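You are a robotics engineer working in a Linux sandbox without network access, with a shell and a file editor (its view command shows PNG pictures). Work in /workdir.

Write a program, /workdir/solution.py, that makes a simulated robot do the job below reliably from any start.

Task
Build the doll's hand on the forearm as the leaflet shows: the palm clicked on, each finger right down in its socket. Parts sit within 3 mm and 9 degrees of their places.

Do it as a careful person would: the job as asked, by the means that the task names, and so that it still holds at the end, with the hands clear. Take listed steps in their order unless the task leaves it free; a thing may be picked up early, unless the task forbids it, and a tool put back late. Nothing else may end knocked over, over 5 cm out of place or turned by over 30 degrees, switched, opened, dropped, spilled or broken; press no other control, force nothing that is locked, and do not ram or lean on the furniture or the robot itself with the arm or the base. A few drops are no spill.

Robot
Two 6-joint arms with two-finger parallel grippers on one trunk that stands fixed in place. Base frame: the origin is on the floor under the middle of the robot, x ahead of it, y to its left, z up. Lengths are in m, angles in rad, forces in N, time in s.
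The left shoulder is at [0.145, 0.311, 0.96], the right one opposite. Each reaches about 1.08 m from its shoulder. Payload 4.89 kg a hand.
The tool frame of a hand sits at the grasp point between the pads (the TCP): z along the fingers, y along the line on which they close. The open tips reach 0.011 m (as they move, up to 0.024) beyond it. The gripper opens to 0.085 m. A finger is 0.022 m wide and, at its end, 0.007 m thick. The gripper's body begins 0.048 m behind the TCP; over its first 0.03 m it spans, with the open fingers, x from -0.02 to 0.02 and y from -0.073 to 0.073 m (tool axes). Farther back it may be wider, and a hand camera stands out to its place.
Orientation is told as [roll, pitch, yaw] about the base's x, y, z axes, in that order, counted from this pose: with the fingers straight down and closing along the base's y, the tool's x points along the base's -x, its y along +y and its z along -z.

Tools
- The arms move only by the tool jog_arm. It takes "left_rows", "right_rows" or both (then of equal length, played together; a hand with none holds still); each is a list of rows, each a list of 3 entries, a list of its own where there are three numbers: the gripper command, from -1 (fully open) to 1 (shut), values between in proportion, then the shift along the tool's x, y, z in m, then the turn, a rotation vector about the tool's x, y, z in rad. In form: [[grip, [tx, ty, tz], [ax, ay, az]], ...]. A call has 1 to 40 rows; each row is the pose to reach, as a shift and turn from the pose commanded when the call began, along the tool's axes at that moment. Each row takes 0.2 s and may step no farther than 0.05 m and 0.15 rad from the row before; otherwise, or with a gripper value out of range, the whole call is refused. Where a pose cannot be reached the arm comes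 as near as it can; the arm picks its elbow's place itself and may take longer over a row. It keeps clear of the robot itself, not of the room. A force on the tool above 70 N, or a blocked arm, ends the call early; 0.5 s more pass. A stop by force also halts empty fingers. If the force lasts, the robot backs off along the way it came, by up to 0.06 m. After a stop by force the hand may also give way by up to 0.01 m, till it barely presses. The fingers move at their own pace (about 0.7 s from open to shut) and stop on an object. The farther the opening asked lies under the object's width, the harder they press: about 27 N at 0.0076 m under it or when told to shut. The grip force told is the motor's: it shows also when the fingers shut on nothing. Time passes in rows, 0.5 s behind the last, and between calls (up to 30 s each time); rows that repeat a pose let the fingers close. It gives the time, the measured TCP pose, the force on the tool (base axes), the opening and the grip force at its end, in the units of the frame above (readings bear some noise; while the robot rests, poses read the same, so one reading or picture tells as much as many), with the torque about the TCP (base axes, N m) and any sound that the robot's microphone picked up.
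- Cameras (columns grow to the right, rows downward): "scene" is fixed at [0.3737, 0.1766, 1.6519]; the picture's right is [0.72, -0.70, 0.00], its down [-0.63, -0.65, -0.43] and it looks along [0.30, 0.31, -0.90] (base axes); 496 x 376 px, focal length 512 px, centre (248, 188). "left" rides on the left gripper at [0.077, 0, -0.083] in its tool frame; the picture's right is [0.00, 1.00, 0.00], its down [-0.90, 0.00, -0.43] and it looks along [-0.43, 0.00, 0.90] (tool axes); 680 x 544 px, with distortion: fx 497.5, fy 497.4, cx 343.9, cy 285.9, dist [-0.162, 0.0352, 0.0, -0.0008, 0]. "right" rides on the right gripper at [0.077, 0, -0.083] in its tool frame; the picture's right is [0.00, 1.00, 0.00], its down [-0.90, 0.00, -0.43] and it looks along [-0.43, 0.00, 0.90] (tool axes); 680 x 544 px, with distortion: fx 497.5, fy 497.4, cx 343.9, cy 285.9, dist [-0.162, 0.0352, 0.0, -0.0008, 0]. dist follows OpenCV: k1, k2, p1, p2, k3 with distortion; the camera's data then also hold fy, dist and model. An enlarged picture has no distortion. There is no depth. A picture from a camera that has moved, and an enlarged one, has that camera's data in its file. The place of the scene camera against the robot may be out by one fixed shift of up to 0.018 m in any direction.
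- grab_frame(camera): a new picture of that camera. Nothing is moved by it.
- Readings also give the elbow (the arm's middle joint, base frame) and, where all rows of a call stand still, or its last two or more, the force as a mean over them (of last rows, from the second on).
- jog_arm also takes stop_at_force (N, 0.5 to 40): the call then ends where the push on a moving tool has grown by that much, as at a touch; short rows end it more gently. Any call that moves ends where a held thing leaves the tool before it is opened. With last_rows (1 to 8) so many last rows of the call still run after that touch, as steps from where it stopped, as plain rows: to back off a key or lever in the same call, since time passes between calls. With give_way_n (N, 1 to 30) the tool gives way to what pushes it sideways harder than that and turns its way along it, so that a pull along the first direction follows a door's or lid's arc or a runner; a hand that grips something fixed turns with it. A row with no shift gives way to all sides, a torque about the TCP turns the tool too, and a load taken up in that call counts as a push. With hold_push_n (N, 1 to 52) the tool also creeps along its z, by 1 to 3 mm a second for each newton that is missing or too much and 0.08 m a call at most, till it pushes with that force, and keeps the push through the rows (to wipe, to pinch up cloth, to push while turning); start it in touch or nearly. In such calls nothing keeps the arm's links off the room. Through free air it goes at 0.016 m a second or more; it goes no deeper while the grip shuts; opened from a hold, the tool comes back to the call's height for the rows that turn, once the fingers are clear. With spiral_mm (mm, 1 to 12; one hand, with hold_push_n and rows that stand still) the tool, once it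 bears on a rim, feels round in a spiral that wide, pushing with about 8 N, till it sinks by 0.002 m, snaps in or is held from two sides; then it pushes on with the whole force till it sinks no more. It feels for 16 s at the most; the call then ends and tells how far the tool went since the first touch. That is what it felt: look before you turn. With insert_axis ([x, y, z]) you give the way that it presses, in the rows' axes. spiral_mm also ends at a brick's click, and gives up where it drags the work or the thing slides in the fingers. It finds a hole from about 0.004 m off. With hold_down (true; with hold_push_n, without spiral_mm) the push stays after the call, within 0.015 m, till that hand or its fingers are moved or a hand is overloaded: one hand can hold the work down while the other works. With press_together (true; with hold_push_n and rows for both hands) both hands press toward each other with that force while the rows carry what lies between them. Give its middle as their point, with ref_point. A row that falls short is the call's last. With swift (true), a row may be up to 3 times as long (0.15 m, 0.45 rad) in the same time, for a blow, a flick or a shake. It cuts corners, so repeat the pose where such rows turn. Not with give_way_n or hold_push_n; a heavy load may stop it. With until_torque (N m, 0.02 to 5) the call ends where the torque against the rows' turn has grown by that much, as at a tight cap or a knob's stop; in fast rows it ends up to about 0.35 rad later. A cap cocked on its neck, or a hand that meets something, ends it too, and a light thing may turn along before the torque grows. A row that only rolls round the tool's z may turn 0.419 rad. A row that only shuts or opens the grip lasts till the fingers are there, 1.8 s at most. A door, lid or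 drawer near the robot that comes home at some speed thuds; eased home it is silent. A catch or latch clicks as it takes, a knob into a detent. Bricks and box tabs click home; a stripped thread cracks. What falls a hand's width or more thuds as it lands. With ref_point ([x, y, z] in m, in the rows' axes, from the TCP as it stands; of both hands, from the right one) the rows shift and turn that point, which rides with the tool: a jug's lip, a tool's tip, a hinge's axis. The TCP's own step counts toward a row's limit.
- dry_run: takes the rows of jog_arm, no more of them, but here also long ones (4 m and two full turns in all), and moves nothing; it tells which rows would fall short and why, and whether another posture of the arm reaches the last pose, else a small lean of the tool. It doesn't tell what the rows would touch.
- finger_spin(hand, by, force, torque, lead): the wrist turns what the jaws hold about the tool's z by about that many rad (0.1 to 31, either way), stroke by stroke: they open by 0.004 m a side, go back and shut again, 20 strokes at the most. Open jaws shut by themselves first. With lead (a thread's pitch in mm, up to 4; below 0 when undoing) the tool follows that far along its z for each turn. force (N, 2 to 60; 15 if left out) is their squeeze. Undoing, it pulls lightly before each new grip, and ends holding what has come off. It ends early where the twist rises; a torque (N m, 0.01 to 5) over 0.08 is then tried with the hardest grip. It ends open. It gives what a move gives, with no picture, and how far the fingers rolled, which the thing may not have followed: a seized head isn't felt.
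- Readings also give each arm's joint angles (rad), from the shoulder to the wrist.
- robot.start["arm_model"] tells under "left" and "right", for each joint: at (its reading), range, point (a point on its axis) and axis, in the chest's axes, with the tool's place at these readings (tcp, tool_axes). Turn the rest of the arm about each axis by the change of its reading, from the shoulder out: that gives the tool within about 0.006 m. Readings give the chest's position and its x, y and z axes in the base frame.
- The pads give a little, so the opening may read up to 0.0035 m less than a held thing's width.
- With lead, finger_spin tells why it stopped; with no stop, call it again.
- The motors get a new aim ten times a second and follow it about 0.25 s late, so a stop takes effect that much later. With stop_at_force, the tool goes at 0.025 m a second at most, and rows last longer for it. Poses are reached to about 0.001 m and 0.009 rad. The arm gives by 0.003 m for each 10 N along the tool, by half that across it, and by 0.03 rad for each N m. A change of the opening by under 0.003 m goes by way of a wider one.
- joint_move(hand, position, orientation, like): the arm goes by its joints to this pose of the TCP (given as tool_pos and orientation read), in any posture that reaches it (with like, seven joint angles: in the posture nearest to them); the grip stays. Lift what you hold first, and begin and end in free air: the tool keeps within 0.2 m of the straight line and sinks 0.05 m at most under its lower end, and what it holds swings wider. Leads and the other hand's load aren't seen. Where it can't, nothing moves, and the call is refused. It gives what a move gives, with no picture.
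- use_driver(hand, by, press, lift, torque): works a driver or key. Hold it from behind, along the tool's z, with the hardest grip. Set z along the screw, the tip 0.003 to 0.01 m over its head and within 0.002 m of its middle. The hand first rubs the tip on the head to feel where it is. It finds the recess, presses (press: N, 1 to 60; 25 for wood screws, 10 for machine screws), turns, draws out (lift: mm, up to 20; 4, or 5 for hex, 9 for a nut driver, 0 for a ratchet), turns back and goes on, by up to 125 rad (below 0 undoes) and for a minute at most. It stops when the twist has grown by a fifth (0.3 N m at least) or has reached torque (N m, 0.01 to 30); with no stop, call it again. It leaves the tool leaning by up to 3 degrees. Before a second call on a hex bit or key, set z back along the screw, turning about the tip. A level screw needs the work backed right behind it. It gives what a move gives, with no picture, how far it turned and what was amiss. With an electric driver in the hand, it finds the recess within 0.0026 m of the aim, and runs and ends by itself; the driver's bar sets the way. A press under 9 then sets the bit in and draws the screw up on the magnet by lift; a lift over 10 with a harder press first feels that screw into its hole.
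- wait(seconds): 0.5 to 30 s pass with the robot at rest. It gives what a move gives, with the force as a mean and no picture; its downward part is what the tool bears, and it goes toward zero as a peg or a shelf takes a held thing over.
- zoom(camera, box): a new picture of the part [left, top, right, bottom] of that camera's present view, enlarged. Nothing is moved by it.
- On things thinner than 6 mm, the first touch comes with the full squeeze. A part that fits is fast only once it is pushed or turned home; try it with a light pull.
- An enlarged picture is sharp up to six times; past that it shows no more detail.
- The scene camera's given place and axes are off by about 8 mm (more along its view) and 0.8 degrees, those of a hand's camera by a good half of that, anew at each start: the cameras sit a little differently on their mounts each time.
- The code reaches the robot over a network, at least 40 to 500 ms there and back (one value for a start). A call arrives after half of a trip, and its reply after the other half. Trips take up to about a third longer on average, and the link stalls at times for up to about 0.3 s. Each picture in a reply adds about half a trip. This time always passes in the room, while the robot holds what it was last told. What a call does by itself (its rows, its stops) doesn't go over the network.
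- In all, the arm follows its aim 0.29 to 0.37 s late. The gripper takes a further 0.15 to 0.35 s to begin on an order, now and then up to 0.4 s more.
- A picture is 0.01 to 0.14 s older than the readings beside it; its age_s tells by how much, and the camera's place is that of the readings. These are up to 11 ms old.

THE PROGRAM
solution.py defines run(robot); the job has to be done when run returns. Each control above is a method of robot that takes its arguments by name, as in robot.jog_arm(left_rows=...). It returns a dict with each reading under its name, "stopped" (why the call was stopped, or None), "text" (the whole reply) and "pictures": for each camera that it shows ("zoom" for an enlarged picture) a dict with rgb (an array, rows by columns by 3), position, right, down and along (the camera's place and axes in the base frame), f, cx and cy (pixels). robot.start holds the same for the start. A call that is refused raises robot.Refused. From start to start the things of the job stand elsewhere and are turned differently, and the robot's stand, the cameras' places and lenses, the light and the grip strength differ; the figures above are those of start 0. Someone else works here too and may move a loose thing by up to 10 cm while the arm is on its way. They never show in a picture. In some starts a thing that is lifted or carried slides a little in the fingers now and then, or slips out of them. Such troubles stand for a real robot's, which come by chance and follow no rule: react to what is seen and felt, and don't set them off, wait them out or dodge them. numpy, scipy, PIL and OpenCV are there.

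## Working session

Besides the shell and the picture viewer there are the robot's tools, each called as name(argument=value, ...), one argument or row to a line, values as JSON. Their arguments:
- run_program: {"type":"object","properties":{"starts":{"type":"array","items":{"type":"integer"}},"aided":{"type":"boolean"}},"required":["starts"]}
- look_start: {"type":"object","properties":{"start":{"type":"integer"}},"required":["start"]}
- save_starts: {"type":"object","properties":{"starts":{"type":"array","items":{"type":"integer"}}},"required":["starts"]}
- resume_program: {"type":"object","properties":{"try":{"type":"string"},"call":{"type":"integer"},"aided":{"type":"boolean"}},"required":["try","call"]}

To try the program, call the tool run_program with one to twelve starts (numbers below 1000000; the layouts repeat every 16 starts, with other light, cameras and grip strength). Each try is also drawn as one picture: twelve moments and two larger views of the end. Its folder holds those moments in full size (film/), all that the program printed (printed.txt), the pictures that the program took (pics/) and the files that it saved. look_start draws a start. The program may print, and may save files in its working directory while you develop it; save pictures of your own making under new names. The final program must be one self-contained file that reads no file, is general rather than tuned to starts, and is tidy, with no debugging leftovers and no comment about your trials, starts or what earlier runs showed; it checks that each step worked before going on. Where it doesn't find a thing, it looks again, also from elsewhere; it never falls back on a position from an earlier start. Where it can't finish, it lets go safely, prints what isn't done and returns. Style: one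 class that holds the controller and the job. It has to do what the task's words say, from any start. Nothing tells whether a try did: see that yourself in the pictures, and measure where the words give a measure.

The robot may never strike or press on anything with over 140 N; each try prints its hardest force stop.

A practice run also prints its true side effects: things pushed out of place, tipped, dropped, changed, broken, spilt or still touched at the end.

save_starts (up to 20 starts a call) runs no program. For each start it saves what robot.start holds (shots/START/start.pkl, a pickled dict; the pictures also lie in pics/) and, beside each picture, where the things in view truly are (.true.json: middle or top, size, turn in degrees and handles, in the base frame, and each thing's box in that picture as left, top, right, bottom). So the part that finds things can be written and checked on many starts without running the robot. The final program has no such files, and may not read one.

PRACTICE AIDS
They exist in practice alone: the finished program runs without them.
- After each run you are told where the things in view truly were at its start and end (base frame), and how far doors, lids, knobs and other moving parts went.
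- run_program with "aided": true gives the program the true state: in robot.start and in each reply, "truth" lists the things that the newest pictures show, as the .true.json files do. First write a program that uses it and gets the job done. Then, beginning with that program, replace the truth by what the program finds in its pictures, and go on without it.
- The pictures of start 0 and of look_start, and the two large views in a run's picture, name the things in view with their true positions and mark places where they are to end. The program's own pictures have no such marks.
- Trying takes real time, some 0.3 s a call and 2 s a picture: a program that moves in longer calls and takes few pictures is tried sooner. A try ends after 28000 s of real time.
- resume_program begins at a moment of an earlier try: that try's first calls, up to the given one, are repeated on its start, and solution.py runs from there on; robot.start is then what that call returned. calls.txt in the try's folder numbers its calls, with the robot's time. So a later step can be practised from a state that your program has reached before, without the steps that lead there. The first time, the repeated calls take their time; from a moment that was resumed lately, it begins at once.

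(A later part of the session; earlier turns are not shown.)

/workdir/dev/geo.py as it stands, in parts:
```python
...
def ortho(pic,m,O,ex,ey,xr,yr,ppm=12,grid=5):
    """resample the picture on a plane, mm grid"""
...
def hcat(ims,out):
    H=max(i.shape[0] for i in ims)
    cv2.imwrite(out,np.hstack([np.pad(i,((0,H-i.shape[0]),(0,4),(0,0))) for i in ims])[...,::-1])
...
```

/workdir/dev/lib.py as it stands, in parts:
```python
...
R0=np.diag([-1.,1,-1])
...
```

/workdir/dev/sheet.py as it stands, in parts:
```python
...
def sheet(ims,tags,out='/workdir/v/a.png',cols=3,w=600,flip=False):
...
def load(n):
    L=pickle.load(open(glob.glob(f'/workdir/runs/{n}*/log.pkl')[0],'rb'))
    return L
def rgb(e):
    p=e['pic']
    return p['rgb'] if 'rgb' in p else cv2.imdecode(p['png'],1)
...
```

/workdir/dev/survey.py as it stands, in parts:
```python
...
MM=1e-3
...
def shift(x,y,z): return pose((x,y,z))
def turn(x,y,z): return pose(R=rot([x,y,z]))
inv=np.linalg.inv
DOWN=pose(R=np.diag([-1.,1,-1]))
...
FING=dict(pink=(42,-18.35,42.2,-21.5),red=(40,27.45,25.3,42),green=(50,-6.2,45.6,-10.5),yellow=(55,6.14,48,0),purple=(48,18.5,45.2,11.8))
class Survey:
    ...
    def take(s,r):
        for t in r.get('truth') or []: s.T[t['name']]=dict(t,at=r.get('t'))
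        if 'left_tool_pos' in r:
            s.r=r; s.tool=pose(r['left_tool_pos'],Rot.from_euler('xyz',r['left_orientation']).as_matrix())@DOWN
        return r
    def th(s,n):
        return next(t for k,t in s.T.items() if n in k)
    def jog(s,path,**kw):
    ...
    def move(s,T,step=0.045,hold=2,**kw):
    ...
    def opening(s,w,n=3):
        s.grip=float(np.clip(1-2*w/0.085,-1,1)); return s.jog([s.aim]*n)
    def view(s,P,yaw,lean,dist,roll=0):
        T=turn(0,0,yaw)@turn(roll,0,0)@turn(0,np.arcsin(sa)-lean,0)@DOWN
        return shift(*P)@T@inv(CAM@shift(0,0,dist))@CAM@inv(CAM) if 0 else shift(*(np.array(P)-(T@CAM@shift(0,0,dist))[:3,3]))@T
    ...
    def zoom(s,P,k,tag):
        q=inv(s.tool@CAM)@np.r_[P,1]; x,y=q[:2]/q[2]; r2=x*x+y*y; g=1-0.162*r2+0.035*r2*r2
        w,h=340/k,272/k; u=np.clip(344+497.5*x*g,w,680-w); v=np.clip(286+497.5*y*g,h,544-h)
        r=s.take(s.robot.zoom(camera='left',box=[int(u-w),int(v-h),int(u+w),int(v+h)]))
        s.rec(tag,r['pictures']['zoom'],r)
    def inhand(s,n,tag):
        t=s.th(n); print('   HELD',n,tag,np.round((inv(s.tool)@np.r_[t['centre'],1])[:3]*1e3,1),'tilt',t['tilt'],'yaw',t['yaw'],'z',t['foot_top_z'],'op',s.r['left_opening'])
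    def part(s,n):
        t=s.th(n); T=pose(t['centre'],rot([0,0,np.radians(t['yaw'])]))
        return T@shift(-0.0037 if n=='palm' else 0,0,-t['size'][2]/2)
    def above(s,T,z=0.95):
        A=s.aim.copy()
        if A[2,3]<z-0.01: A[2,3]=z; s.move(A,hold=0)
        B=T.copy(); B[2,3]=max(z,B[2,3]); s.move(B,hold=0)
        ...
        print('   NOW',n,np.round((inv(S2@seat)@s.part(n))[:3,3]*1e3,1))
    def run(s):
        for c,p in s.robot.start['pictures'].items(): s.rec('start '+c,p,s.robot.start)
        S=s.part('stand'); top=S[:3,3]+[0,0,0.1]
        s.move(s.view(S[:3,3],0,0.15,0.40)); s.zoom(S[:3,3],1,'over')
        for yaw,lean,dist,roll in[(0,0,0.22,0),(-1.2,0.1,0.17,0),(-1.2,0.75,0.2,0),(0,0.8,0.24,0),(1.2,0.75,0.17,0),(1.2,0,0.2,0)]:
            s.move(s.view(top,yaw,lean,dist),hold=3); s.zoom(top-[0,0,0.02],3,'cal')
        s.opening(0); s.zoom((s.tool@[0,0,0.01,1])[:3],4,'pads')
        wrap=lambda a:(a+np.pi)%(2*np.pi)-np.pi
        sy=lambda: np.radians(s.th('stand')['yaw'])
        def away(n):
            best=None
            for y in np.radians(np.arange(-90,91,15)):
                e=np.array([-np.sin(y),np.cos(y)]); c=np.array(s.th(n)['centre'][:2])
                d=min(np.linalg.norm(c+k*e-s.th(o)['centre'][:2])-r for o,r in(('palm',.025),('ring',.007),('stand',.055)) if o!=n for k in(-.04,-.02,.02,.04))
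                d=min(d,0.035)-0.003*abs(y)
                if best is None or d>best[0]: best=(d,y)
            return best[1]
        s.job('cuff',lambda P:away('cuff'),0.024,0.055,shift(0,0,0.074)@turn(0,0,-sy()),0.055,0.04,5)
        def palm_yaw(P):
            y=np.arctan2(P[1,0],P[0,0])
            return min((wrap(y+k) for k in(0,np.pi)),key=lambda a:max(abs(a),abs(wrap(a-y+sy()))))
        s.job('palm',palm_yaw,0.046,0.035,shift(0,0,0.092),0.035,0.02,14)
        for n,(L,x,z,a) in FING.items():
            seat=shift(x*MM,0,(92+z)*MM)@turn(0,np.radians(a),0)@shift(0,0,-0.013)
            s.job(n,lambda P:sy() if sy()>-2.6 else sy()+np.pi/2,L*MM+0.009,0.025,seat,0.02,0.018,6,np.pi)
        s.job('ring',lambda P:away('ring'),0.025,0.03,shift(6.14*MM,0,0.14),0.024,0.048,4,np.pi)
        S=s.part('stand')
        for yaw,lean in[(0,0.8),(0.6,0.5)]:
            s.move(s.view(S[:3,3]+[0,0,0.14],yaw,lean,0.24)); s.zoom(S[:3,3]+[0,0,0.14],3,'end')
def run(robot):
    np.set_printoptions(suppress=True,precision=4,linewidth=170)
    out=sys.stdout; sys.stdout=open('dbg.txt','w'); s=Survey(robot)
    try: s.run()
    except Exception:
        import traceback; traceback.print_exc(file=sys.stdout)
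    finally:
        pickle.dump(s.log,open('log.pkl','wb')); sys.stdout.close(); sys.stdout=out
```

View /workdir/v/a.png

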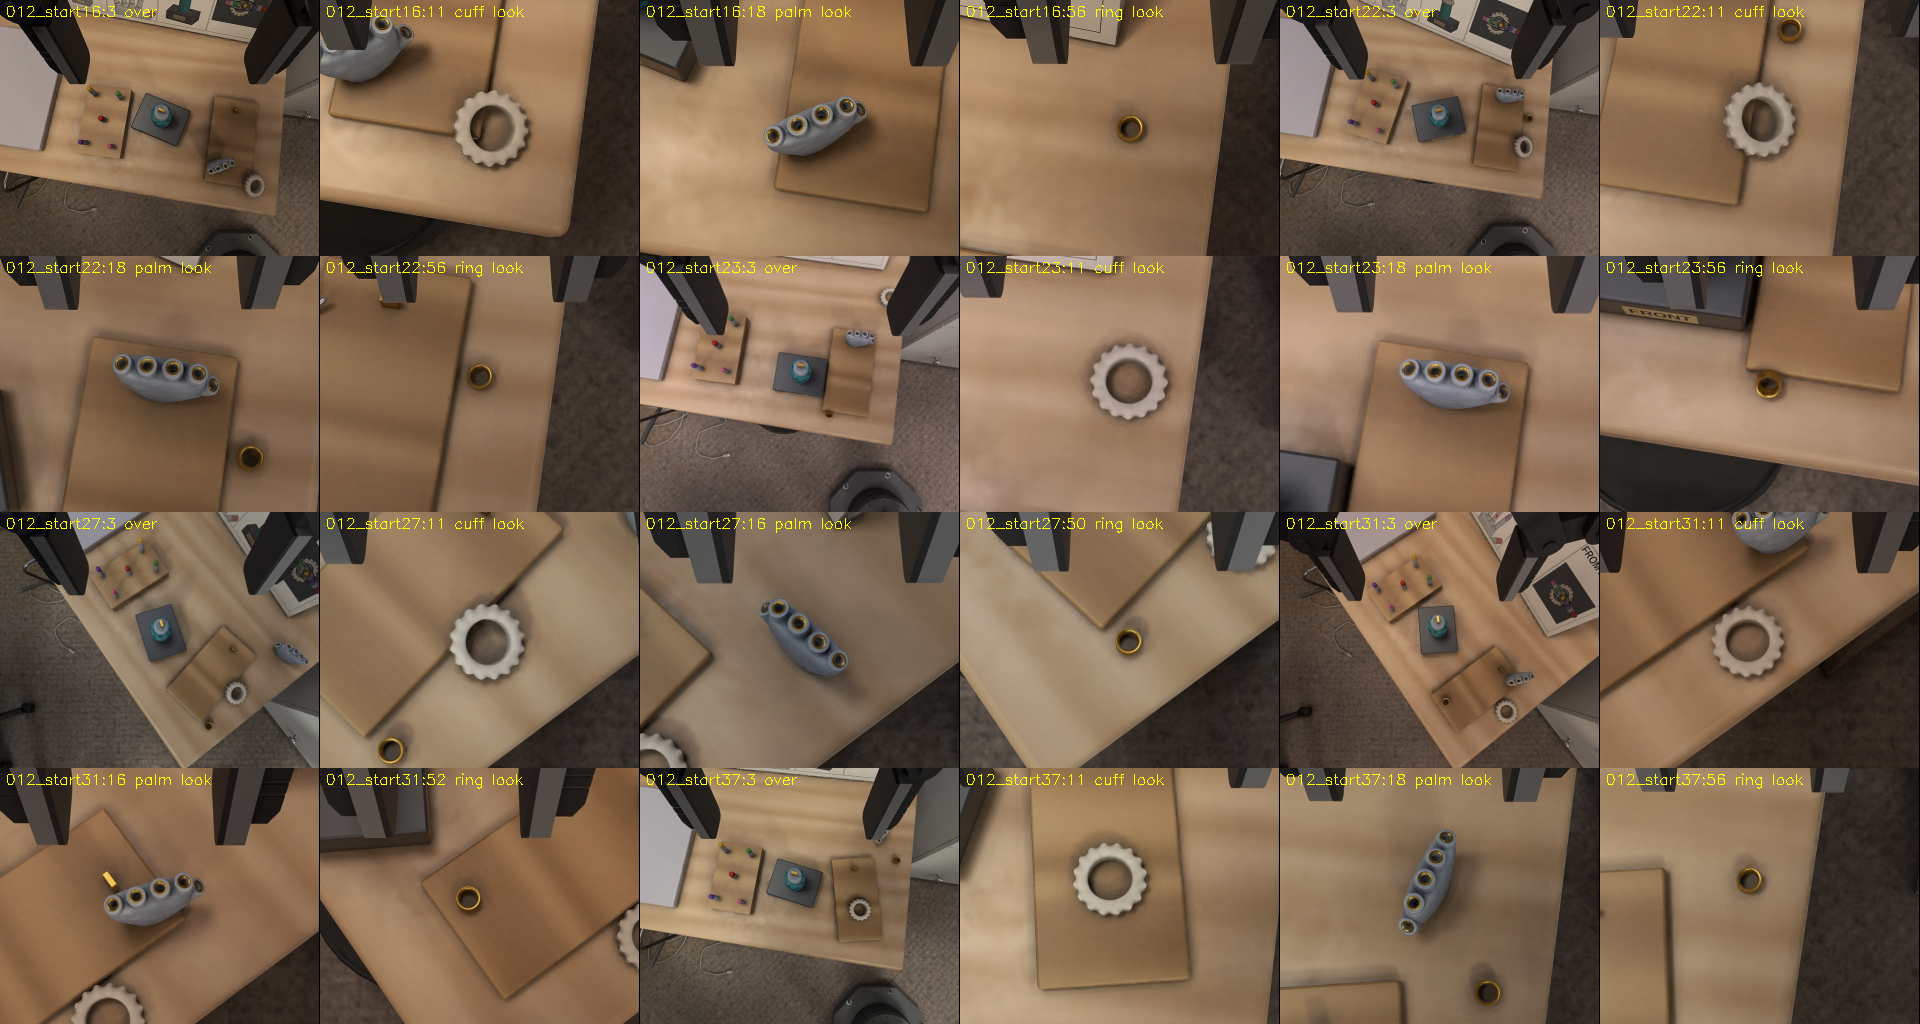

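```bash
cd /workdir && python3 - <<'E'
s=open('dev/survey.py').read()
i=s.index("    def run(s):"); j=s.index("def run(robot):")
new='''    def pick(s,n,y,height,width):
        s.opening(width,1); P=s.part(n); G=shift(*P[:3,3])@turn(0,0,y)@shift(0,0,height)@DOWN
        s.above(G); s.move(G@shift(0,0,-0.02)); s.move(G,step=0.02,stop_at_force=8); s.opening(0,4)
        s.jog([s.aim@shift(0,0,-0.003*i) for i in range(1,8)]); s.move(s.aim@shift(0,0,-0.04)); s.zoom((s.tool@[0,0,0.03,1])[:3],3,n+' lifted'); s.inhand(n,'lifted')
    def trial(s,n,seat,H,reach,depth,force):
        for off in[(0,0),(1.2,0),(-1.2,0),(0,1.2),(0,-1.2),(2.4,0),(0,2.4),(-1.7,-1.7)]:
            for m in('plain','give','spiral'):
                if m=='spiral' and (np.hypot(*off)<2 or n=='palm'): continue
                at=lambda z: seat@shift(off[0]*MM,off[1]*MM,z)@inv(H)
                s.move(at(reach)); a=(inv(seat)@s.tool@H)[:3,3]*1e3; t=s.r['t']
                if m=='plain': r=s.move(at(depth),step=0.003,hold=0,stop_at_force=force)
                if m=='give': r=s.move(at(depth),step=0.002,hold=0,stop_at_force=force,give_way_n=2)
                if m=='spiral': r=s.jog([s.aim]*3,hold_push_n=force,spiral_mm=3)
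                E=inv(seat)@s.tool@H
                print('TRIAL',n,off,m,'from',np.round(a,1),'to',np.round(E[:3,3]*1e3,1),np.round(np.degrees(Rot.from_matrix(E[:3,:3]).as_rotvec()),1),'F',np.round(seat[:3,:3].T@r['left_force'],1),'dt %.1f'%(r['t']-t),(r['stopped'] or '')[:150],r.get('heard',''))
                s.move(s.aim@shift(0,0,-(reach-E[2,3])),step=0.005,hold=0)
            s.zoom((s.tool@[0,0,0.04,1])[:3],3,n+' after'); s.inhand(n,'after'); print('   stand',s.th('stand')['centre'],s.th('stand')['yaw'])
    def run(s):
        rp=np.array(s.r['right_tool_pos'])
        V=s.view(rp+[0,0,0.07],-np.pi/2,np.pi/2,0.36); s.move(V)
        for g,a in[(0.41,0),(0.41,1.571),(-0.3,1.571)]:
            n=12 if a else 3
            r=s.take(s.robot.jog_arm(right_rows=[[g,[0,0,0],[0,0,(a if g>0 else 0)*min(1,(i+1)/n)]] for i in range(n+3)]))
            s.zoom(rp+[0,0,0.07],1.4,'gripper'); s.log[-1]['right']=(s.r['right_tool_pos'],s.r['right_orientation'],s.r['right_opening'])
        wrap=lambda a:(a+np.pi)%(2*np.pi)-np.pi
        sy=np.radians(s.th('stand')['yaw'])
        s.move(s.view(s.part('stand')[:3,3],0,0.15,0.36)); s.zoom(s.part('stand')[:3,3],1,'over')
        y=np.radians(s.th('palm')['yaw']); s.pick('palm',min((wrap(y+k) for k in(0,np.pi)),key=lambda a:max(abs(a),abs(wrap(a-y+sy)))),0.046,0.035)
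        H=inv(s.tool)@s.part('palm'); seat=s.part('stand')@shift(0,0,0.092); s.above(seat@inv(H))
        s.trial('palm',seat,H,0.019,0.008,10)
        s.move(seat@shift(0.003,0,0.019)@inv(H)); r=s.jog([s.aim]*3,hold_push_n=15,spiral_mm=4); print('SPIRAL',r['text'],(inv(seat)@s.tool@H)[:3,3])
        s.opening(0.035); s.move(s.aim@shift(0,0,-0.07))
        L,x,z,a=FING['pink']; s.pick('pink',sy,L*MM+0.009,0.025); H=inv(s.tool)@s.part('pink'); H=shift(*H[:3,3])@DOWN@turn(0,0,np.pi)
        seat=s.part('stand')@shift(x*MM,0,(92+z)*MM)@turn(0,np.radians(a),0)@shift(0,0,-0.013); s.above(seat@shift(0,0,0.06)@inv(H))
        s.trial('pink',seat,H,0.017,-0.003,8)
'''
open('solution.py','w').write(s[:i]+new+s[j:])
E
```

```text
(no output)
```

run_program(
  starts=[39,21],
  aided=true,
)

```text
start 39: the program ran to its end; ended at 286 s after 158 calls; force stops 0; side effects: hd little is still touched; picture: runs/013_start39/film.png
truly, at the start (base frame, m): forearm stand middle [0.598, 0.381, 0.783], turned -98.0 degrees; lace cuff middle [0.757, 0.202, 0.735], turned 60.0 degrees; purple-tipped finger middle [0.608, 0.561, 0.761], turned -97.0 degrees; pink-tipped finger middle [0.603, 0.513, 0.758], turned -97.0 degrees; red-tipped thumb middle [0.65, 0.531, 0.757], turned -97.0 degrees; yellow-tipped finger middle [0.698, 0.55, 0.764], turned -97.0 degrees; green-tipped finger middle [0.692, 0.502, 0.762], turned -97.0 degrees; gold ring middle [0.527, 0.329, 0.738], turned 14.0 degrees; doll palm middle [0.663, 0.275, 0.762], turned -99.0 degrees; finger rack middle [0.65, 0.531, 0.74], turned -97.0 degrees; small parts board middle [0.608, 0.288, 0.74], turned -99.0 degrees
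truly, at the end (base frame, m): forearm stand middle [0.598, 0.381, 0.783], turned -98.0 degrees; lace cuff middle [0.757, 0.202, 0.735], turned 60.0 degrees; purple-tipped finger middle [0.608, 0.561, 0.761], turned -97.0 degrees; pink-tipped finger middle [0.602, 0.409, 0.886], turned 84.0 degrees; red-tipped thumb middle [0.65, 0.531, 0.757], turned -97.0 degrees; yellow-tipped finger middle [0.698, 0.549, 0.764], turned -97.0 degrees; green-tipped finger middle [0.692, 0.502, 0.762], turned -97.0 degrees; gold ring middle [0.527, 0.329, 0.738], turned 14.0 degrees; doll palm middle [0.597, 0.377, 0.846], turned -98.0 degrees; finger rack middle [0.65, 0.531, 0.74], turned -97.0 degrees; small parts board middle [0.608, 0.288, 0.74], turned -99.0 degrees; hand leaflet middle [0.943, 0.405, 0.863], turned -98.0 degrees; closed laptop middle [0.726, 0.782, 0.738], turned -9.0 degrees

start 21: the program ran to its end; ended at 324 s after 158 calls; force stops 0; side effects: hd little is still touched; picture: runs/013_start21/film.png
truly, at the start (base frame, m): forearm stand middle [0.634, 0.415, 0.783], turned -107.0 degrees; lace cuff middle [0.585, 0.293, 0.743], turned 162.0 degrees; purple-tipped finger middle [0.605, 0.557, 0.761], turned -99.0 degrees; pink-tipped finger middle [0.598, 0.51, 0.758], turned -99.0 degrees; red-tipped thumb middle [0.646, 0.527, 0.757], turned -99.0 degrees; yellow-tipped finger middle [0.694, 0.543, 0.764], turned -99.0 degrees; green-tipped finger middle [0.687, 0.496, 0.762], turned -99.0 degrees; gold ring middle [0.683, 0.212, 0.734], turned -165.0 degrees; doll palm middle [0.737, 0.245, 0.754], turned 155.0 degrees; finger rack middle [0.646, 0.527, 0.74], turned -99.0 degrees; small parts board middle [0.607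, 0.296, 0.74], turned -86.0 degrees
truly, at the end (base frame, m): forearm stand middle [0.634, 0.414, 0.783], turned -108.0 degrees; lace cuff middle [0.585, 0.293, 0.743], turned 162.0 degrees; purple-tipped finger middle [0.605, 0.557, 0.761], turned -99.0 degrees; pink-tipped finger middle [0.642, 0.441, 0.887], turned 86.0 degrees; red-tipped thumb middle [0.646, 0.527, 0.757], turned -99.0 degrees; yellow-tipped finger middle [0.694, 0.543, 0.764], turned -99.0 degrees; green-tipped finger middle [0.687, 0.496, 0.762], turned -99.0 degrees; gold ring middle [0.683, 0.212, 0.734], turned -165.0 degrees; doll palm middle [0.633, 0.41, 0.846], turned -107.0 degrees; finger rack middle [0.646, 0.527, 0.74], turned -99.0 degrees; small parts board middle [0.607, 0.296, 0.74], turned -86.0 degrees; hand leaflet middle [0.966, 0.406, 0.863], turned -96.0 degrees; closed laptop middle [0.726, 0.782, 0.738], turned -9.0 degrees
```

```bash
cd /workdir; for d in runs/013*; do echo "## $d"; grep -E "^TRIAL|^SPIRAL|HELD|stand \[" $d/dbg.txt | sed -e 's/stopped in row [0-9]* (left hand): //' -e 's/the force on the tool changed.*/FSTOP/' -e 's/TRIAL //' | tr -s ' ' | cut -c1-220 | awk '/HELD/{if(++h%4!=1)next} /stand \[/{if(++k%4!=0)next} 1'; done; grep -A32 "^SPIRAL" runs/013_start39/dbg.txt | tail -17 | cut -c1-250
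```

```text
## runs/013_start21
 HELD palm lifted [ 3.3 0.3 21.8] tilt 0 yaw 155.0 z [0.791, 0.839] op 0.0164
palm (0, 0) plain from [ 0.3 0.1 19.6] to [0.2 0.3 8.2] [ 0.3 0. -0. ] F [-0.3 -0.5 0.3] dt 2.1 
palm (0, 0) give from [-0.4 -0.1 18.9] to [-0.7 -0.1 8.4] [-0.2 -0.1 -0. ] F [0.5 0.9 0.4] dt 2.7 
palm (1.2, 0) plain from [ 0.6 0.2 19.2] to [ 0.5 -0.3 8.7] [ 0.3 0.3 -0. ] F [-2.1 0.2 1.3] dt 2.0 
palm (1.2, 0) give from [ 1.5 0.4 19.3] to [ 0.2 -0.3 8.1] [-0.1 0.2 -0. ] F [0.4 0.5 0.8] dt 2.6 
palm (-1.2, 0) plain from [-1.4 0.2 18.6] to [-0.4 0.2 9.3] [-0.2 -0.1 -0. ] F [ 3.4 -0. 1.5] dt 2.1 
palm (-1.2, 0) give from [-1.8 -0.7 19.8] to [-0.6 -0.2 8.1] [ 0.3 -0.2 -0. ] F [2. 0.2 0.5] dt 2.6 
palm (0, 1.2) plain from [ 0.1 0.9 18.9] to [0.1 0.6 8.5] [-0.4 -0. -0. ] F [-0.8 -3.8 1.9] dt 2.0 
palm (0, 1.2) give from [ 0.1 1.3 18.7] to [-0. 0.3 8.2] [-0.1 0.1 -0.1] F [ 0.2 -1.5 0.4] dt 2.6 
 HELD palm after [ 3.2 -0.1 26.4] tilt 1 yaw -107.0 z [0.836, 0.884] op 0.0159
 stand [0.634, 0.415, 0.783] -107.0
palm (0, -1.2) plain from [-0.2 -1.8 19.1] to [-0.1 -0.5 9.1] [ 0.6 -0.1 -0.1] F [0.6 4.4 1.9] dt 2.1 
palm (0, -1.2) give from [-0.1 -1.1 19.3] to [ 0.4 -0.2 8.5] [ 0.3 -0. -0.1] F [0.1 1.3 1.3] dt 2.6 
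palm (2.4, 0) plain from [ 1.6 -0.3 19.3] to [ 0.7 -0.3 8.9] [-0.1 0.6 0. ] F [-7.6 -0. 3.7] dt 2.0 
palm (2.4, 0) give from [ 3.7 0. 19.8] to [ 3.2 0.1 19.8] [-0.1 -0.1 -0. ] F [-0.6 0. 0.7] dt 1.8 FSTOP
palm (0, 2.4) plain from [ 0.2 2. 18.5] to [-0.3 0.7 8.7] [-0.5 -0. -0. ] F [ 1.1 -4.6 1.4] dt 2.0 
palm (0, 2.4) give from [-0.3 1.6 18.3] to [-0.3 1.4 9. ] [-0.2 0.3 -0. ] F [-0.4 -5.2 2. ] dt 2.6 
palm (-1.7, -1.7) plain from [-1.7 -0.8 19.1] to [-0.4 -0.2 9.1] [ 0.4 -0.2 -0.1] F [3. 2.6 1.7] dt 2.1 
palm (-1.7, -1.7) give from [-1.8 -1.2 19.4] to [-0.6 -0.5 8.5] [ 0.3 -0.4 -0.1] F [1.9 2.5 0.4] dt 2.6 
 HELD palm after [ 4.2 0.1 26.1] tilt 1 yaw -107.0 z [0.836, 0.884] op 0.0159
 stand [0.634, 0.415, 0.783] -107.0
SPIRAL t: 153.3
pink (0, 0) plain from [ 0.4 0.3 17.3] to [-0.3 -0.1 0.2] [-0. 0.3 -0.1] F [ 0.4 -2.3 7.1] dt 2.8 
pink (0, 0) give from [ 0.2 0. 16.6] to [-0.2 0.1 0.2] [ 0.1 -0.1 -0.2] F [ 0.9 -0.7 7.2] dt 3.6 
pink (1.2, 0) plain from [ 1.3 0.1 17.3] to [ 0.5 -0. 0.5] [-0.1 0.1 0.4] F [-0.2 0.3 0.7] dt 3.0 FSTOP
pink (1.2, 0) give from [ 1.7 0.4 16.7] to [ 0.6 -0. 0.4] [-0.1 0. -0.2] F [0.2 0.5 1. ] dt 3.7 FSTOP
pink (-1.2, 0) plain from [-1.8 0.1 16.6] to [-1.1 0.6 12.2] [-0.1 -0.1 -0.2] F [ 0.1 0.1 -0.7] dt 2.0 FSTOP
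pink (-1.2, 0) give from [-1.5 -0.1 18. ] to [-0.4 0.2 0.1] [0.1 0. 0.3] F [ 2.1 -1.8 6.8] dt 3.8 
 HELD pink after [-0.2 0.3 30.7] tilt 22 yaw 84.0 z [0.863, 0.905] op 0.0079
pink (0, 1.2) plain from [-0.2 1.1 16.7] to [0.1 0.4 0. ] [-0.1 0. -0.2] F [-1.4 -0.1 1.5] dt 3.1 FSTOP
pink (0, 1.2) give from [ 0.5 1.3 17.4] to [ 0.4 0.6 10. ] [-0.2 0. 0.3] F [-0.4 -2.4 -1.6] dt 2.4 FSTOP
 stand [0.634, 0.415, 0.783] -108.0
pink (0, -1.2) plain from [ 0.3 -0.4 17.7] to [-0. -0.6 0.2] [ 0.3 0.1 -0.3] F [1. 1. 7.4] dt 2.9 
pink (0, -1.2) give from [-0.3 -0.7 17.2] to [ 0.4 -0.9 0.3] [ 0.1 0. -0.3] F [ 0.1 -0.3 0.8] dt 4.2 FSTOP
pink (2.4, 0) plain from [ 2.3 0. 17. ] to [ 1.2 0.1 11.9] [ 0.2 0.4 -0.3] F [ 0.6 -0. 0.1] dt 2.1 FSTOP
pink (2.4, 0) give from [ 2.8 -0.4 16.9] to [ 3.2 0.6 13.2] [ 0. -0.2 0.4] F [-0.4 -1.1 1.5] dt 2.3 FSTOP
pink (2.4, 0) spiral from [ 1.9 0.2 17. ] to [-0.1 -0.1 0.3] [ 0.3 1. -0.3] F [0.3 0.1 0.2] dt 4.6 it sank and bears again, or is held from two sides; the commanded pose is now the measured one 
pink (0, 2.4) plain from [-0.3 2.5 16.5] to [ 0.1 3.3 13.2] [ 0.2 0.1 -0.2] F [-0.5 0. 1.4] dt 2.0 FSTOP
pink (0, 2.4) give from [-0.4 1.9 16.6] to [ 0.2 1.6 12.5] [-0.3 -0.1 -0. ] F [-0.3 -1.2 -0. ] dt 2.3 FSTOP
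pink (0, 2.4) spiral from [-0.3 1.7 17.1] to [ 0.2 -0.1 0.2] [ 0.1 1. -0.1] F [-0.1 -1.1 0.9] dt 7.3 it sank and bears again, or is held from two sides; the commanded pose is now the measured one 
 HELD pink after [-1.1 -0.5 30.6] tilt 20 yaw 85.0 z [0.866, 0.909] op 0.0077
pink (-1.7, -1.7) plain from [-2.2 -1.6 16.8] to [-1. -1. 12.9] [-0. -0.1 -0. ] F [1.9 0.1 0.6] dt 2.0 FSTOP
pink (-1.7, -1.7) give from [-1.4 -1.9 17.1] to [-2. -1.7 13.2] [ 0.1 0.1 -0. ] F [-0.6 0.1 0.8] dt 2.3 FSTOP
pink (-1.7, -1.7) spiral from [-1.5 -1.7 17.2] to [ 0.5 -0.1 -0. ] [ 0.1 0.1 -0. ] F [-0.4 0.6 1.1] dt 6.6 it sank and bears again, or is held from two sides; the commanded pose is now the measured one 
 stand [0.634, 0.414, 0.783] -108.0
## runs/013_start39
 HELD palm lifted [ 3.3 0.2 21.4] tilt 2 yaw -99.0 z [0.8, 0.848] op 0.0164
palm (0, 0) plain from [-1.1 1.6 18.7] to [0. 0.2 9.6] [ 0. 0. -0.1] F [-1.8 0.8 -0.3] dt 1.9 
palm (0, 0) give from [ 0.4 1.1 19.5] to [-0.1 0.2 8.3] [ 0. -0.1 -0. ] F [-1.3 0.2 0.4] dt 2.5 
palm (1.2, 0) plain from [ 1.1 0. 18.8] to [-0. 0.4 8.7] [-0. 0.4 -0. ] F [-3.1 0.2 0.9] dt 1.8 
palm (1.2, 0) give from [ 0.8 -0.2 19.4] to [0. 0. 8.9] [ 0.1 0.4 -0. ] F [-2.5 1.3 1.4] dt 2.4 
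palm (-1.2, 0) plain from [-1.6 0.7 19.7] to [-0.7 -0.1 8.6] [ 0.1 0. -0. ] F [1.3 0.9 1.6] dt 1.8 
palm (-1.2, 0) give from [-1.1 -0.7 18.4] to [-0.9 -0.1 8.4] [ 0.1 0.1 -0. ] F [-0.3 0.3 -0.1] dt 2.4 
palm (0, 1.2) plain from [ 0.4 0.9 19.2] to [-0.1 0.8 8.4] [-0. 0.1 -0. ] F [ 0.1 -0.1 0.1] dt 1.9 
palm (0, 1.2) give from [-0.2 0.9 18.9] to [0. 0.9 8.2] [-0.2 0.1 -0. ] F [-0.5 -2.1 1.6] dt 2.4 
 HELD palm after [ 3.8 -0.2 21.9] tilt 1 yaw -98.0 z [0.839, 0.888] op 0.0164
 stand [0.598, 0.381, 0.783] -98.0
palm (0, -1.2) plain from [-0.3 -0.9 18.9] to [-0.2 -0.2 7.9] [ 0.1 -0.4 -0. ] F [1.1 0.2 1. ] dt 1.9 
palm (0, -1.2) give from [ 0.8 -1.1 19.1] to [-0.5 -0.2 8.9] [ 0.3 -0.4 -0. ] F [-0.6 2.4 0.5] dt 2.4 
palm (2.4, 0) plain from [ 2.1 0.9 19.1] to [0.1 0.8 9. ] [ 0.1 0.4 -0. ] F [-4.5 0.5 0.8] dt 1.8 
palm (2.4, 0) give from [ 2.4 1. 19.7] to [ 0.8 -0.3 8.8] [ 0. -0. -0.] F [-1.6 0.3 0.9] dt 2.4 
palm (0, 2.4) plain from [-1. 2.6 18.9] to [-0.9 2.9 18.8] [ 0. -0.1 -0. ] F [ 0.6 -0.2 1.4] dt 1.5 FSTOP
palm (0, 2.4) give from [ 0.1 2.3 18.5] to [0.3 0.6 8.5] [-0.2 0.3 0.5] F [-0.2 -1.3 0.1] dt 2.5 
palm (-1.7, -1.7) plain from [-1.5 -2. 18.8] to [-0.2 -0.3 8.8] [ 0.2 -0.4 -0.1] F [6.8 4.2 3.7] dt 2.0 
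palm (-1.7, -1.7) give from [-2.4 -2.4 18.9] to [-2.3 -2.3 18.9] [-0.2 0.2 -0. ] F [-0.6 0.2 0.6] dt 1.6 FSTOP
 HELD palm after [ 3.1 -0.1 24.8] tilt 2 yaw -98.0 z [0.836, 0.886] op 0.016
 stand [0.598, 0.381, 0.783] -98.0
SPIRAL t: 135.6
pink (0, 0) plain from [ 0.2 0.7 17.3] to [-0.4 0.1 1.2] [ 0.1 0.1 -0. ] F [0. 0.4 1.1] dt 2.8 FSTOP
pink (0, 0) give from [-0.2 0.1 16.8] to [-0.4 0.3 1.1] [ 0.1 0.1 -0. ] F [ 0.1 -0. 0.9] dt 3.5 FSTOP
pink (1.2, 0) plain from [ 0.7 0.3 17.1] to [ 0.3 -0.1 1.2] [ 0.2 0.3 -0. ] F [-0.2 0.6 0.3] dt 2.8 FSTOP
pink (1.2, 0) give from [ 1.4 -0.1 17.4] to [0.3 0.2 1. ] [0.2 0. 0.1] F [ 0.9 -0.4 9.2] dt 3.6 
pink (-1.2, 0) plain from [-1.1 -0.7 17.3] to [-0.6 0.2 1. ] [-0.5 0.1 -0.2] F [0.3 0.6 1.1] dt 2.8 FSTOP
pink (-1.2, 0) give from [-1. 0. 17.5] to [-0.8 -0.2 1.2] [-0.2 0. -0. ] F [0.1 1. 1. ] dt 3.6 FSTOP
 HELD pink after [-0.5 0.5 28.3] tilt 22 yaw 84.0 z [0.865, 0.907] op 0.008
pink (0, 1.2) plain from [-0. 1.5 17.3] to [0. 0.1 1.2] [ 0.1 -0.2 -0.2] F [ 0.9 -0. 0.7] dt 2.8 FSTOP
pink (0, 1.2) give from [ 0.1 2.3 16.7] to [ 0.1 1.9 13.2] [-0.1 -0. 0.5] F [-0.5 -1.1 1.3] dt 2.0 FSTOP
 stand [0.598, 0.381, 0.783] -98.0
pink (0, -1.2) plain from [-0.6 -1. 16.9] to [-0.4 -0.6 1.1] [-0.1 0. -0. ] F [-0.2 0.7 1.1] dt 2.7 FSTOP
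pink (0, -1.2) give from [ 0.6 -1.7 17.6] to [-0.2 -0.6 1.2] [ 0.1 0.1 -0. ] F [0.2 0.7 1.6] dt 3.6 FSTOP
pink (2.4, 0) plain from [ 2.1 0.6 16.5] to [ 2.3 -0.1 14.2] [ 0.1 0.1 -0. ] F [-0.1 -1.2 0.7] dt 1.9 FSTOP
pink (2.4, 0) give from [ 2.4 -0.3 17.1] to [ 2.2 -0.2 14. ] [ 0.1 0.1 -0. ] F [-0.3 0.2 1.6] dt 1.9 FSTOP
pink (2.4, 0) spiral from [ 2. 0.2 16.4] to [-0.7 0.3 1.1] [-0.3 1.1 0.2] F [-0.3 0.4 1.6] dt 6.1 it sank and bears again, or is held from two sides; the commanded pose is now the measured one 
pink (0, 2.4) plain from [-0.6 2.3 15.9] to [-0.7 2.3 13.3] [-0.1 -0.2 0.1] F [-0.2 -1.5 0.6] dt 1.8 FSTOP
pink (0, 2.4) give from [ 0.3 2.4 17.4] to [ 0.1 3. 14.1] [ 0.1 0.3 -0. ] F [-0.4 0.1 0.8] dt 2.1 FSTOP
pink (0, 2.4) spiral from [-0.3 2.5 16.7] to [-0.7 0.6 1.1] [-0.3 0.8 -0. ] F [-0. -0.4 1.5] dt 5.2 it sank and bears again, or is held from two sides; the commanded pose is now the measured one 
 HELD pink after [-0.1 -0.4 28.1] tilt 22 yaw 84.0 z [0.866, 0.908] op 0.008
pink (-1.7, -1.7) plain from [-2.3 -1.4 16.8] to [-2.2 -1.8 14. ] [ 0.1 0.2 -0.1] F [-0. 1. 0.6] dt 1.7 FSTOP
pink (-1.7, -1.7) give from [-1.4 -1.5 17.4] to [-1.6 -1.4 13.5] [-0. -0.3 -0. ] F [0.2 0. 1.6] dt 2.0 FSTOP
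pink (-1.7, -1.7) spiral from [-1.9 -1.9 17.5] to [-0.8 0.6 1.2] [ 0.7 0.1 -0.2] F [ 0.2 -0.3 1.5] dt 4.0 it sank and bears again, or is held from two sides; the commanded pose is now the measured one 
 stand [0.598, 0.381, 0.783] -98.0
right_grip_force: 0.2
right_joint angles: [0.651, 0.305, 0.0, 1.358, 1.662, 1.569, 2.22]
right_elbow: [0.157, -0.3364, 1.3672]
left joints allow a turn about the tool's z of: [4.189, -1.745]
the left tool went since the first touch: [0.0002, 0.0017, -0.0008]
chest position: [0.0001, -0.0001, 0.96]
chest axes: [[1.0, 0.0, 0.0], [0.0, 1.0, 0.0], [0.0, 0.0, 1.0]]
heard: snap
stopped in row 3 (left hand): it sank and bears again, or is held from two sides; the commanded pose is now the measured one [ 0.0002 -0.0001  0.0038]
  jog t=137.4 3 err [ 0.1 -0.  -0.1] [ 4. -8.  0.] F [-0.4, 0.3, -0.8] op 0.0349  
  jog t=139.3 5 err [0.4 0.4 0.7] [ 3. -6.  0.] F [-1.1, 0.3, -0.6] op 0.0349  
  jog t=140.7 1 err [0.2 0.2 0.6] [ 2. -4.  0.] F [0.7, -0.6, 0.0] op 0.0254  
  jog t=145.5 20 err [-1.5 -0.5 -0.9] [2. 2. 1.] F [-0.1, 0.3, -0.3] op 0.0254  
  jog t=148.9 13 err [-0.6 -0.  -0.2] [ 2. -3.  2.] F [0.4, 0.4, -0.2] op 0.0254  
  jog t=151.2 7 err [-0.1  1.6  1.5] [2. 3. 2.] F [-0.9, 0.2, 0.2] op 0.0254  
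  jog t=153.2 4 err [0.3 0.5 1.2] [2. 3. 2.] F [-0.2, -0.5, -0.9] op 0.0254  
  jog t=155.3 4 err [0.3 0.4 1.2] [2. 3. 2.] F [-1.4, 0.4, -0.4] op 0.008  
```

```bash
cd /workdir && grep -c snap runs/012*/dbg.txt; python3 - <<'E'
import sys; sys.path.insert(0,'dev')
from geo import *
L=[e for e in load('013_start39') if e['tag']=='gripper']
ims=[]
for e in L:
    pic=dict(e['pic']); pic['rgb']=rgb(e)
    p,o,w=e['right']; R=Rot.from_euler('xyz',o).as_matrix()@R0
    ex=R[:,0] if abs(R[0,0])>0.7 else R[:,1]
    im=ortho(pic,np.zeros(6),p,ex,-R[:,2],(-110,130),(-40,210),ppm=2.6,grid=20); ims.append(im); print(w)
hcat(ims,'v/a.png')
E
```

```text
runs/012_start16/dbg.txt:1
runs/012_start22/dbg.txt:1
runs/012_start23/dbg.txt:1
runs/012_start27/dbg.txt:0
runs/012_start31/dbg.txt:1
runs/012_start37/dbg.txt:1
0.0252
0.0252
0.0551
```

View /workdir/v/a.png

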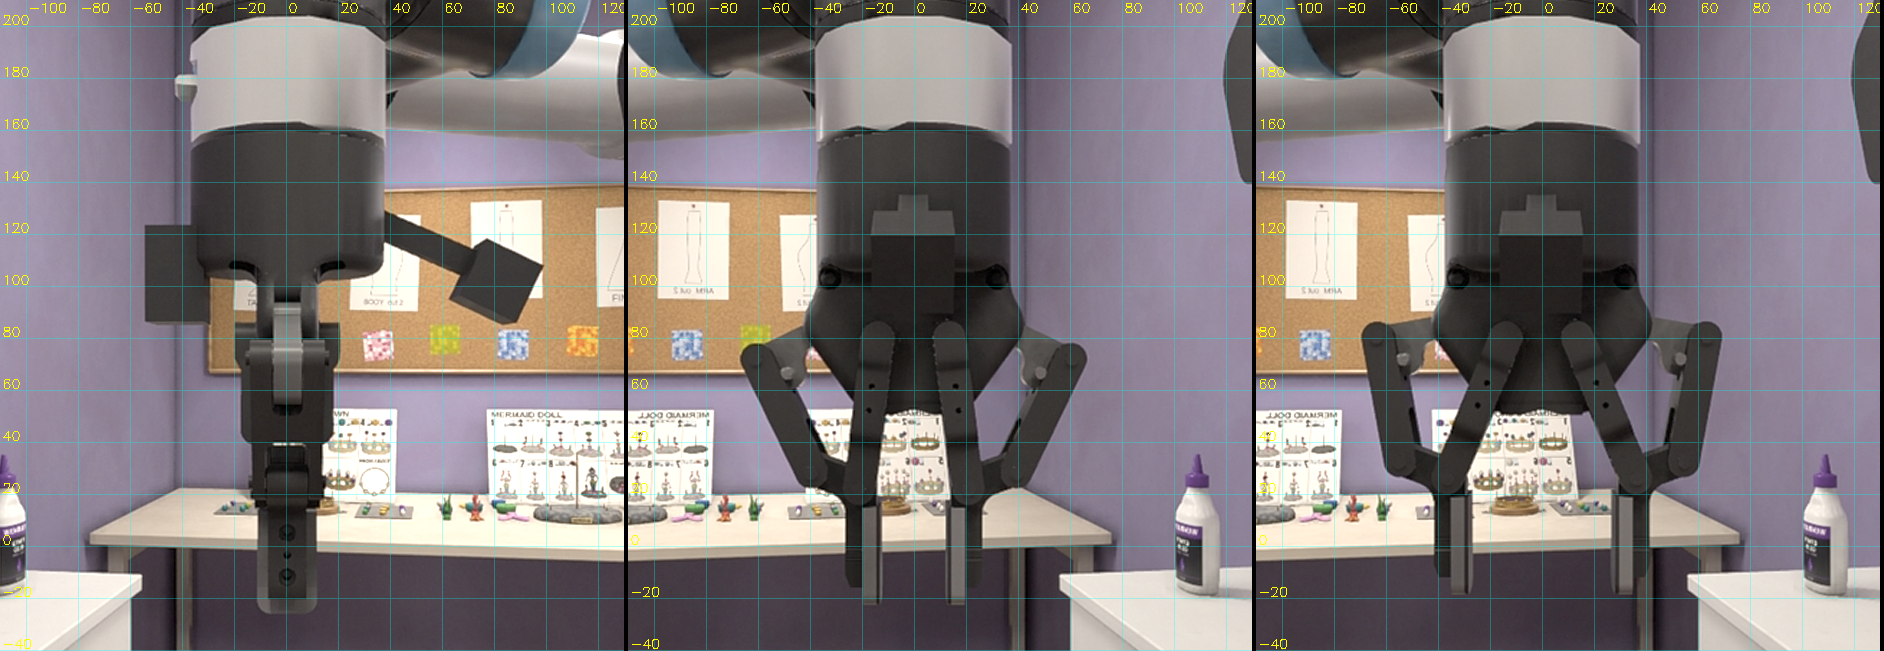

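```bash
cd /workdir && cat > dev/c1.py <<'E'
import sys; sys.path.insert(0,'dev')
from sheet import *
import re
runs=['011','012_start16','012_start22','012_start23','012_start27','012_start31','012_start37']
def chroma(im,s=1.0):
    a=np.log(cv2.GaussianBlur(im.astype(np.float32),(0,0),s)+4)
    return a[...,0]-a[...,1],a[...,1]-a[...,2],a.mean(2)
if __name__=='__main__':
  ims=[];tags=[]
  for n in runs:
    L=load(n)
    for e in L[:4]:
        if e['tag'] in('start scene','over'):
            u,v,l=chroma(rgb(e)); m=(u>0.1)&(v>0.15)&(l>np.percentile(l,50))
            print(n,e['tag'],'wood',np.round([np.median(u[m]),np.median(v[m]),np.exp(np.median(l[m]))],2),end=' | ')
    e=next(e for e in L if e['tag']=='pads'); u,v,l=chroma(rgb(e),3); print('pad',np.round([u[300,340],v[300,340],np.exp(l[300,340])],2))
    for e in L:
        if re.search(sys.argv[1],e['tag']):
            im=rgb(e); u,v,l=chroma(im); k=float(sys.argv[3]) if len(sys.argv)>3 else 1
            h,w=u.shape; sl=np.s_[int(h/2-h/2/k):int(h/2+h/2/k),int(w/2-w/2/k):int(w/2+w/2/k)]
            f=eval(sys.argv[2])
            ims+=[im[sl],cv2.applyColorMap(np.clip(f[sl]*255,0,255).astype(np.uint8),cv2.COLORMAP_TURBO)[...,::-1]]; tags+=[n[-2:]+e['tag'],'']
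  sheet(ims,tags,cols=8,w=240,flip=True)
E
python3 dev/c1.py "ring (look|pre|lifted)" "v/1.6" 2.2
```

```text
011 start scene wood [  0.18   0.17 121.39] | 011 over wood [  0.21   0.19 125.34] | pad [ 8.000e-02 -3.000e-02  8.659e+01]
012_start16 start scene wood [  0.25   0.31 142.35] | 012_start16 over wood [  0.23   0.3  120.98] | pad [ 0.09  0.09 79.06]
012_start22 start scene wood [  0.26   0.27 121.42] | 012_start22 over wood [  0.22   0.26 123.84] | pad [8.000e-02 4.000e-02 8.451e+01]
012_start23 start scene wood [  0.21   0.22 140.76] | 012_start23 over wood [  0.21   0.21 142.06] | pad [ 8.000e-02 -1.000e-02  8.348e+01]
012_start27 start scene wood [  0.14   0.19 137.63] | 012_start27 over wood [  0.17   0.22 113.72] | pad [ 2.000e-02 -2.000e-02  6.759e+01]
012_start31 start scene wood [  0.26   0.28 117.1 ] | 012_start31 over wood [  0.26   0.29 121.18] | pad [1.30e-01 6.00e-02 7.06e+01]
012_start37 start scene wood [  0.16   0.24 113.59] | 012_start37 over wood [  0.18   0.26 134.14] | pad [4.000e-02 4.000e-02 7.307e+01]
```

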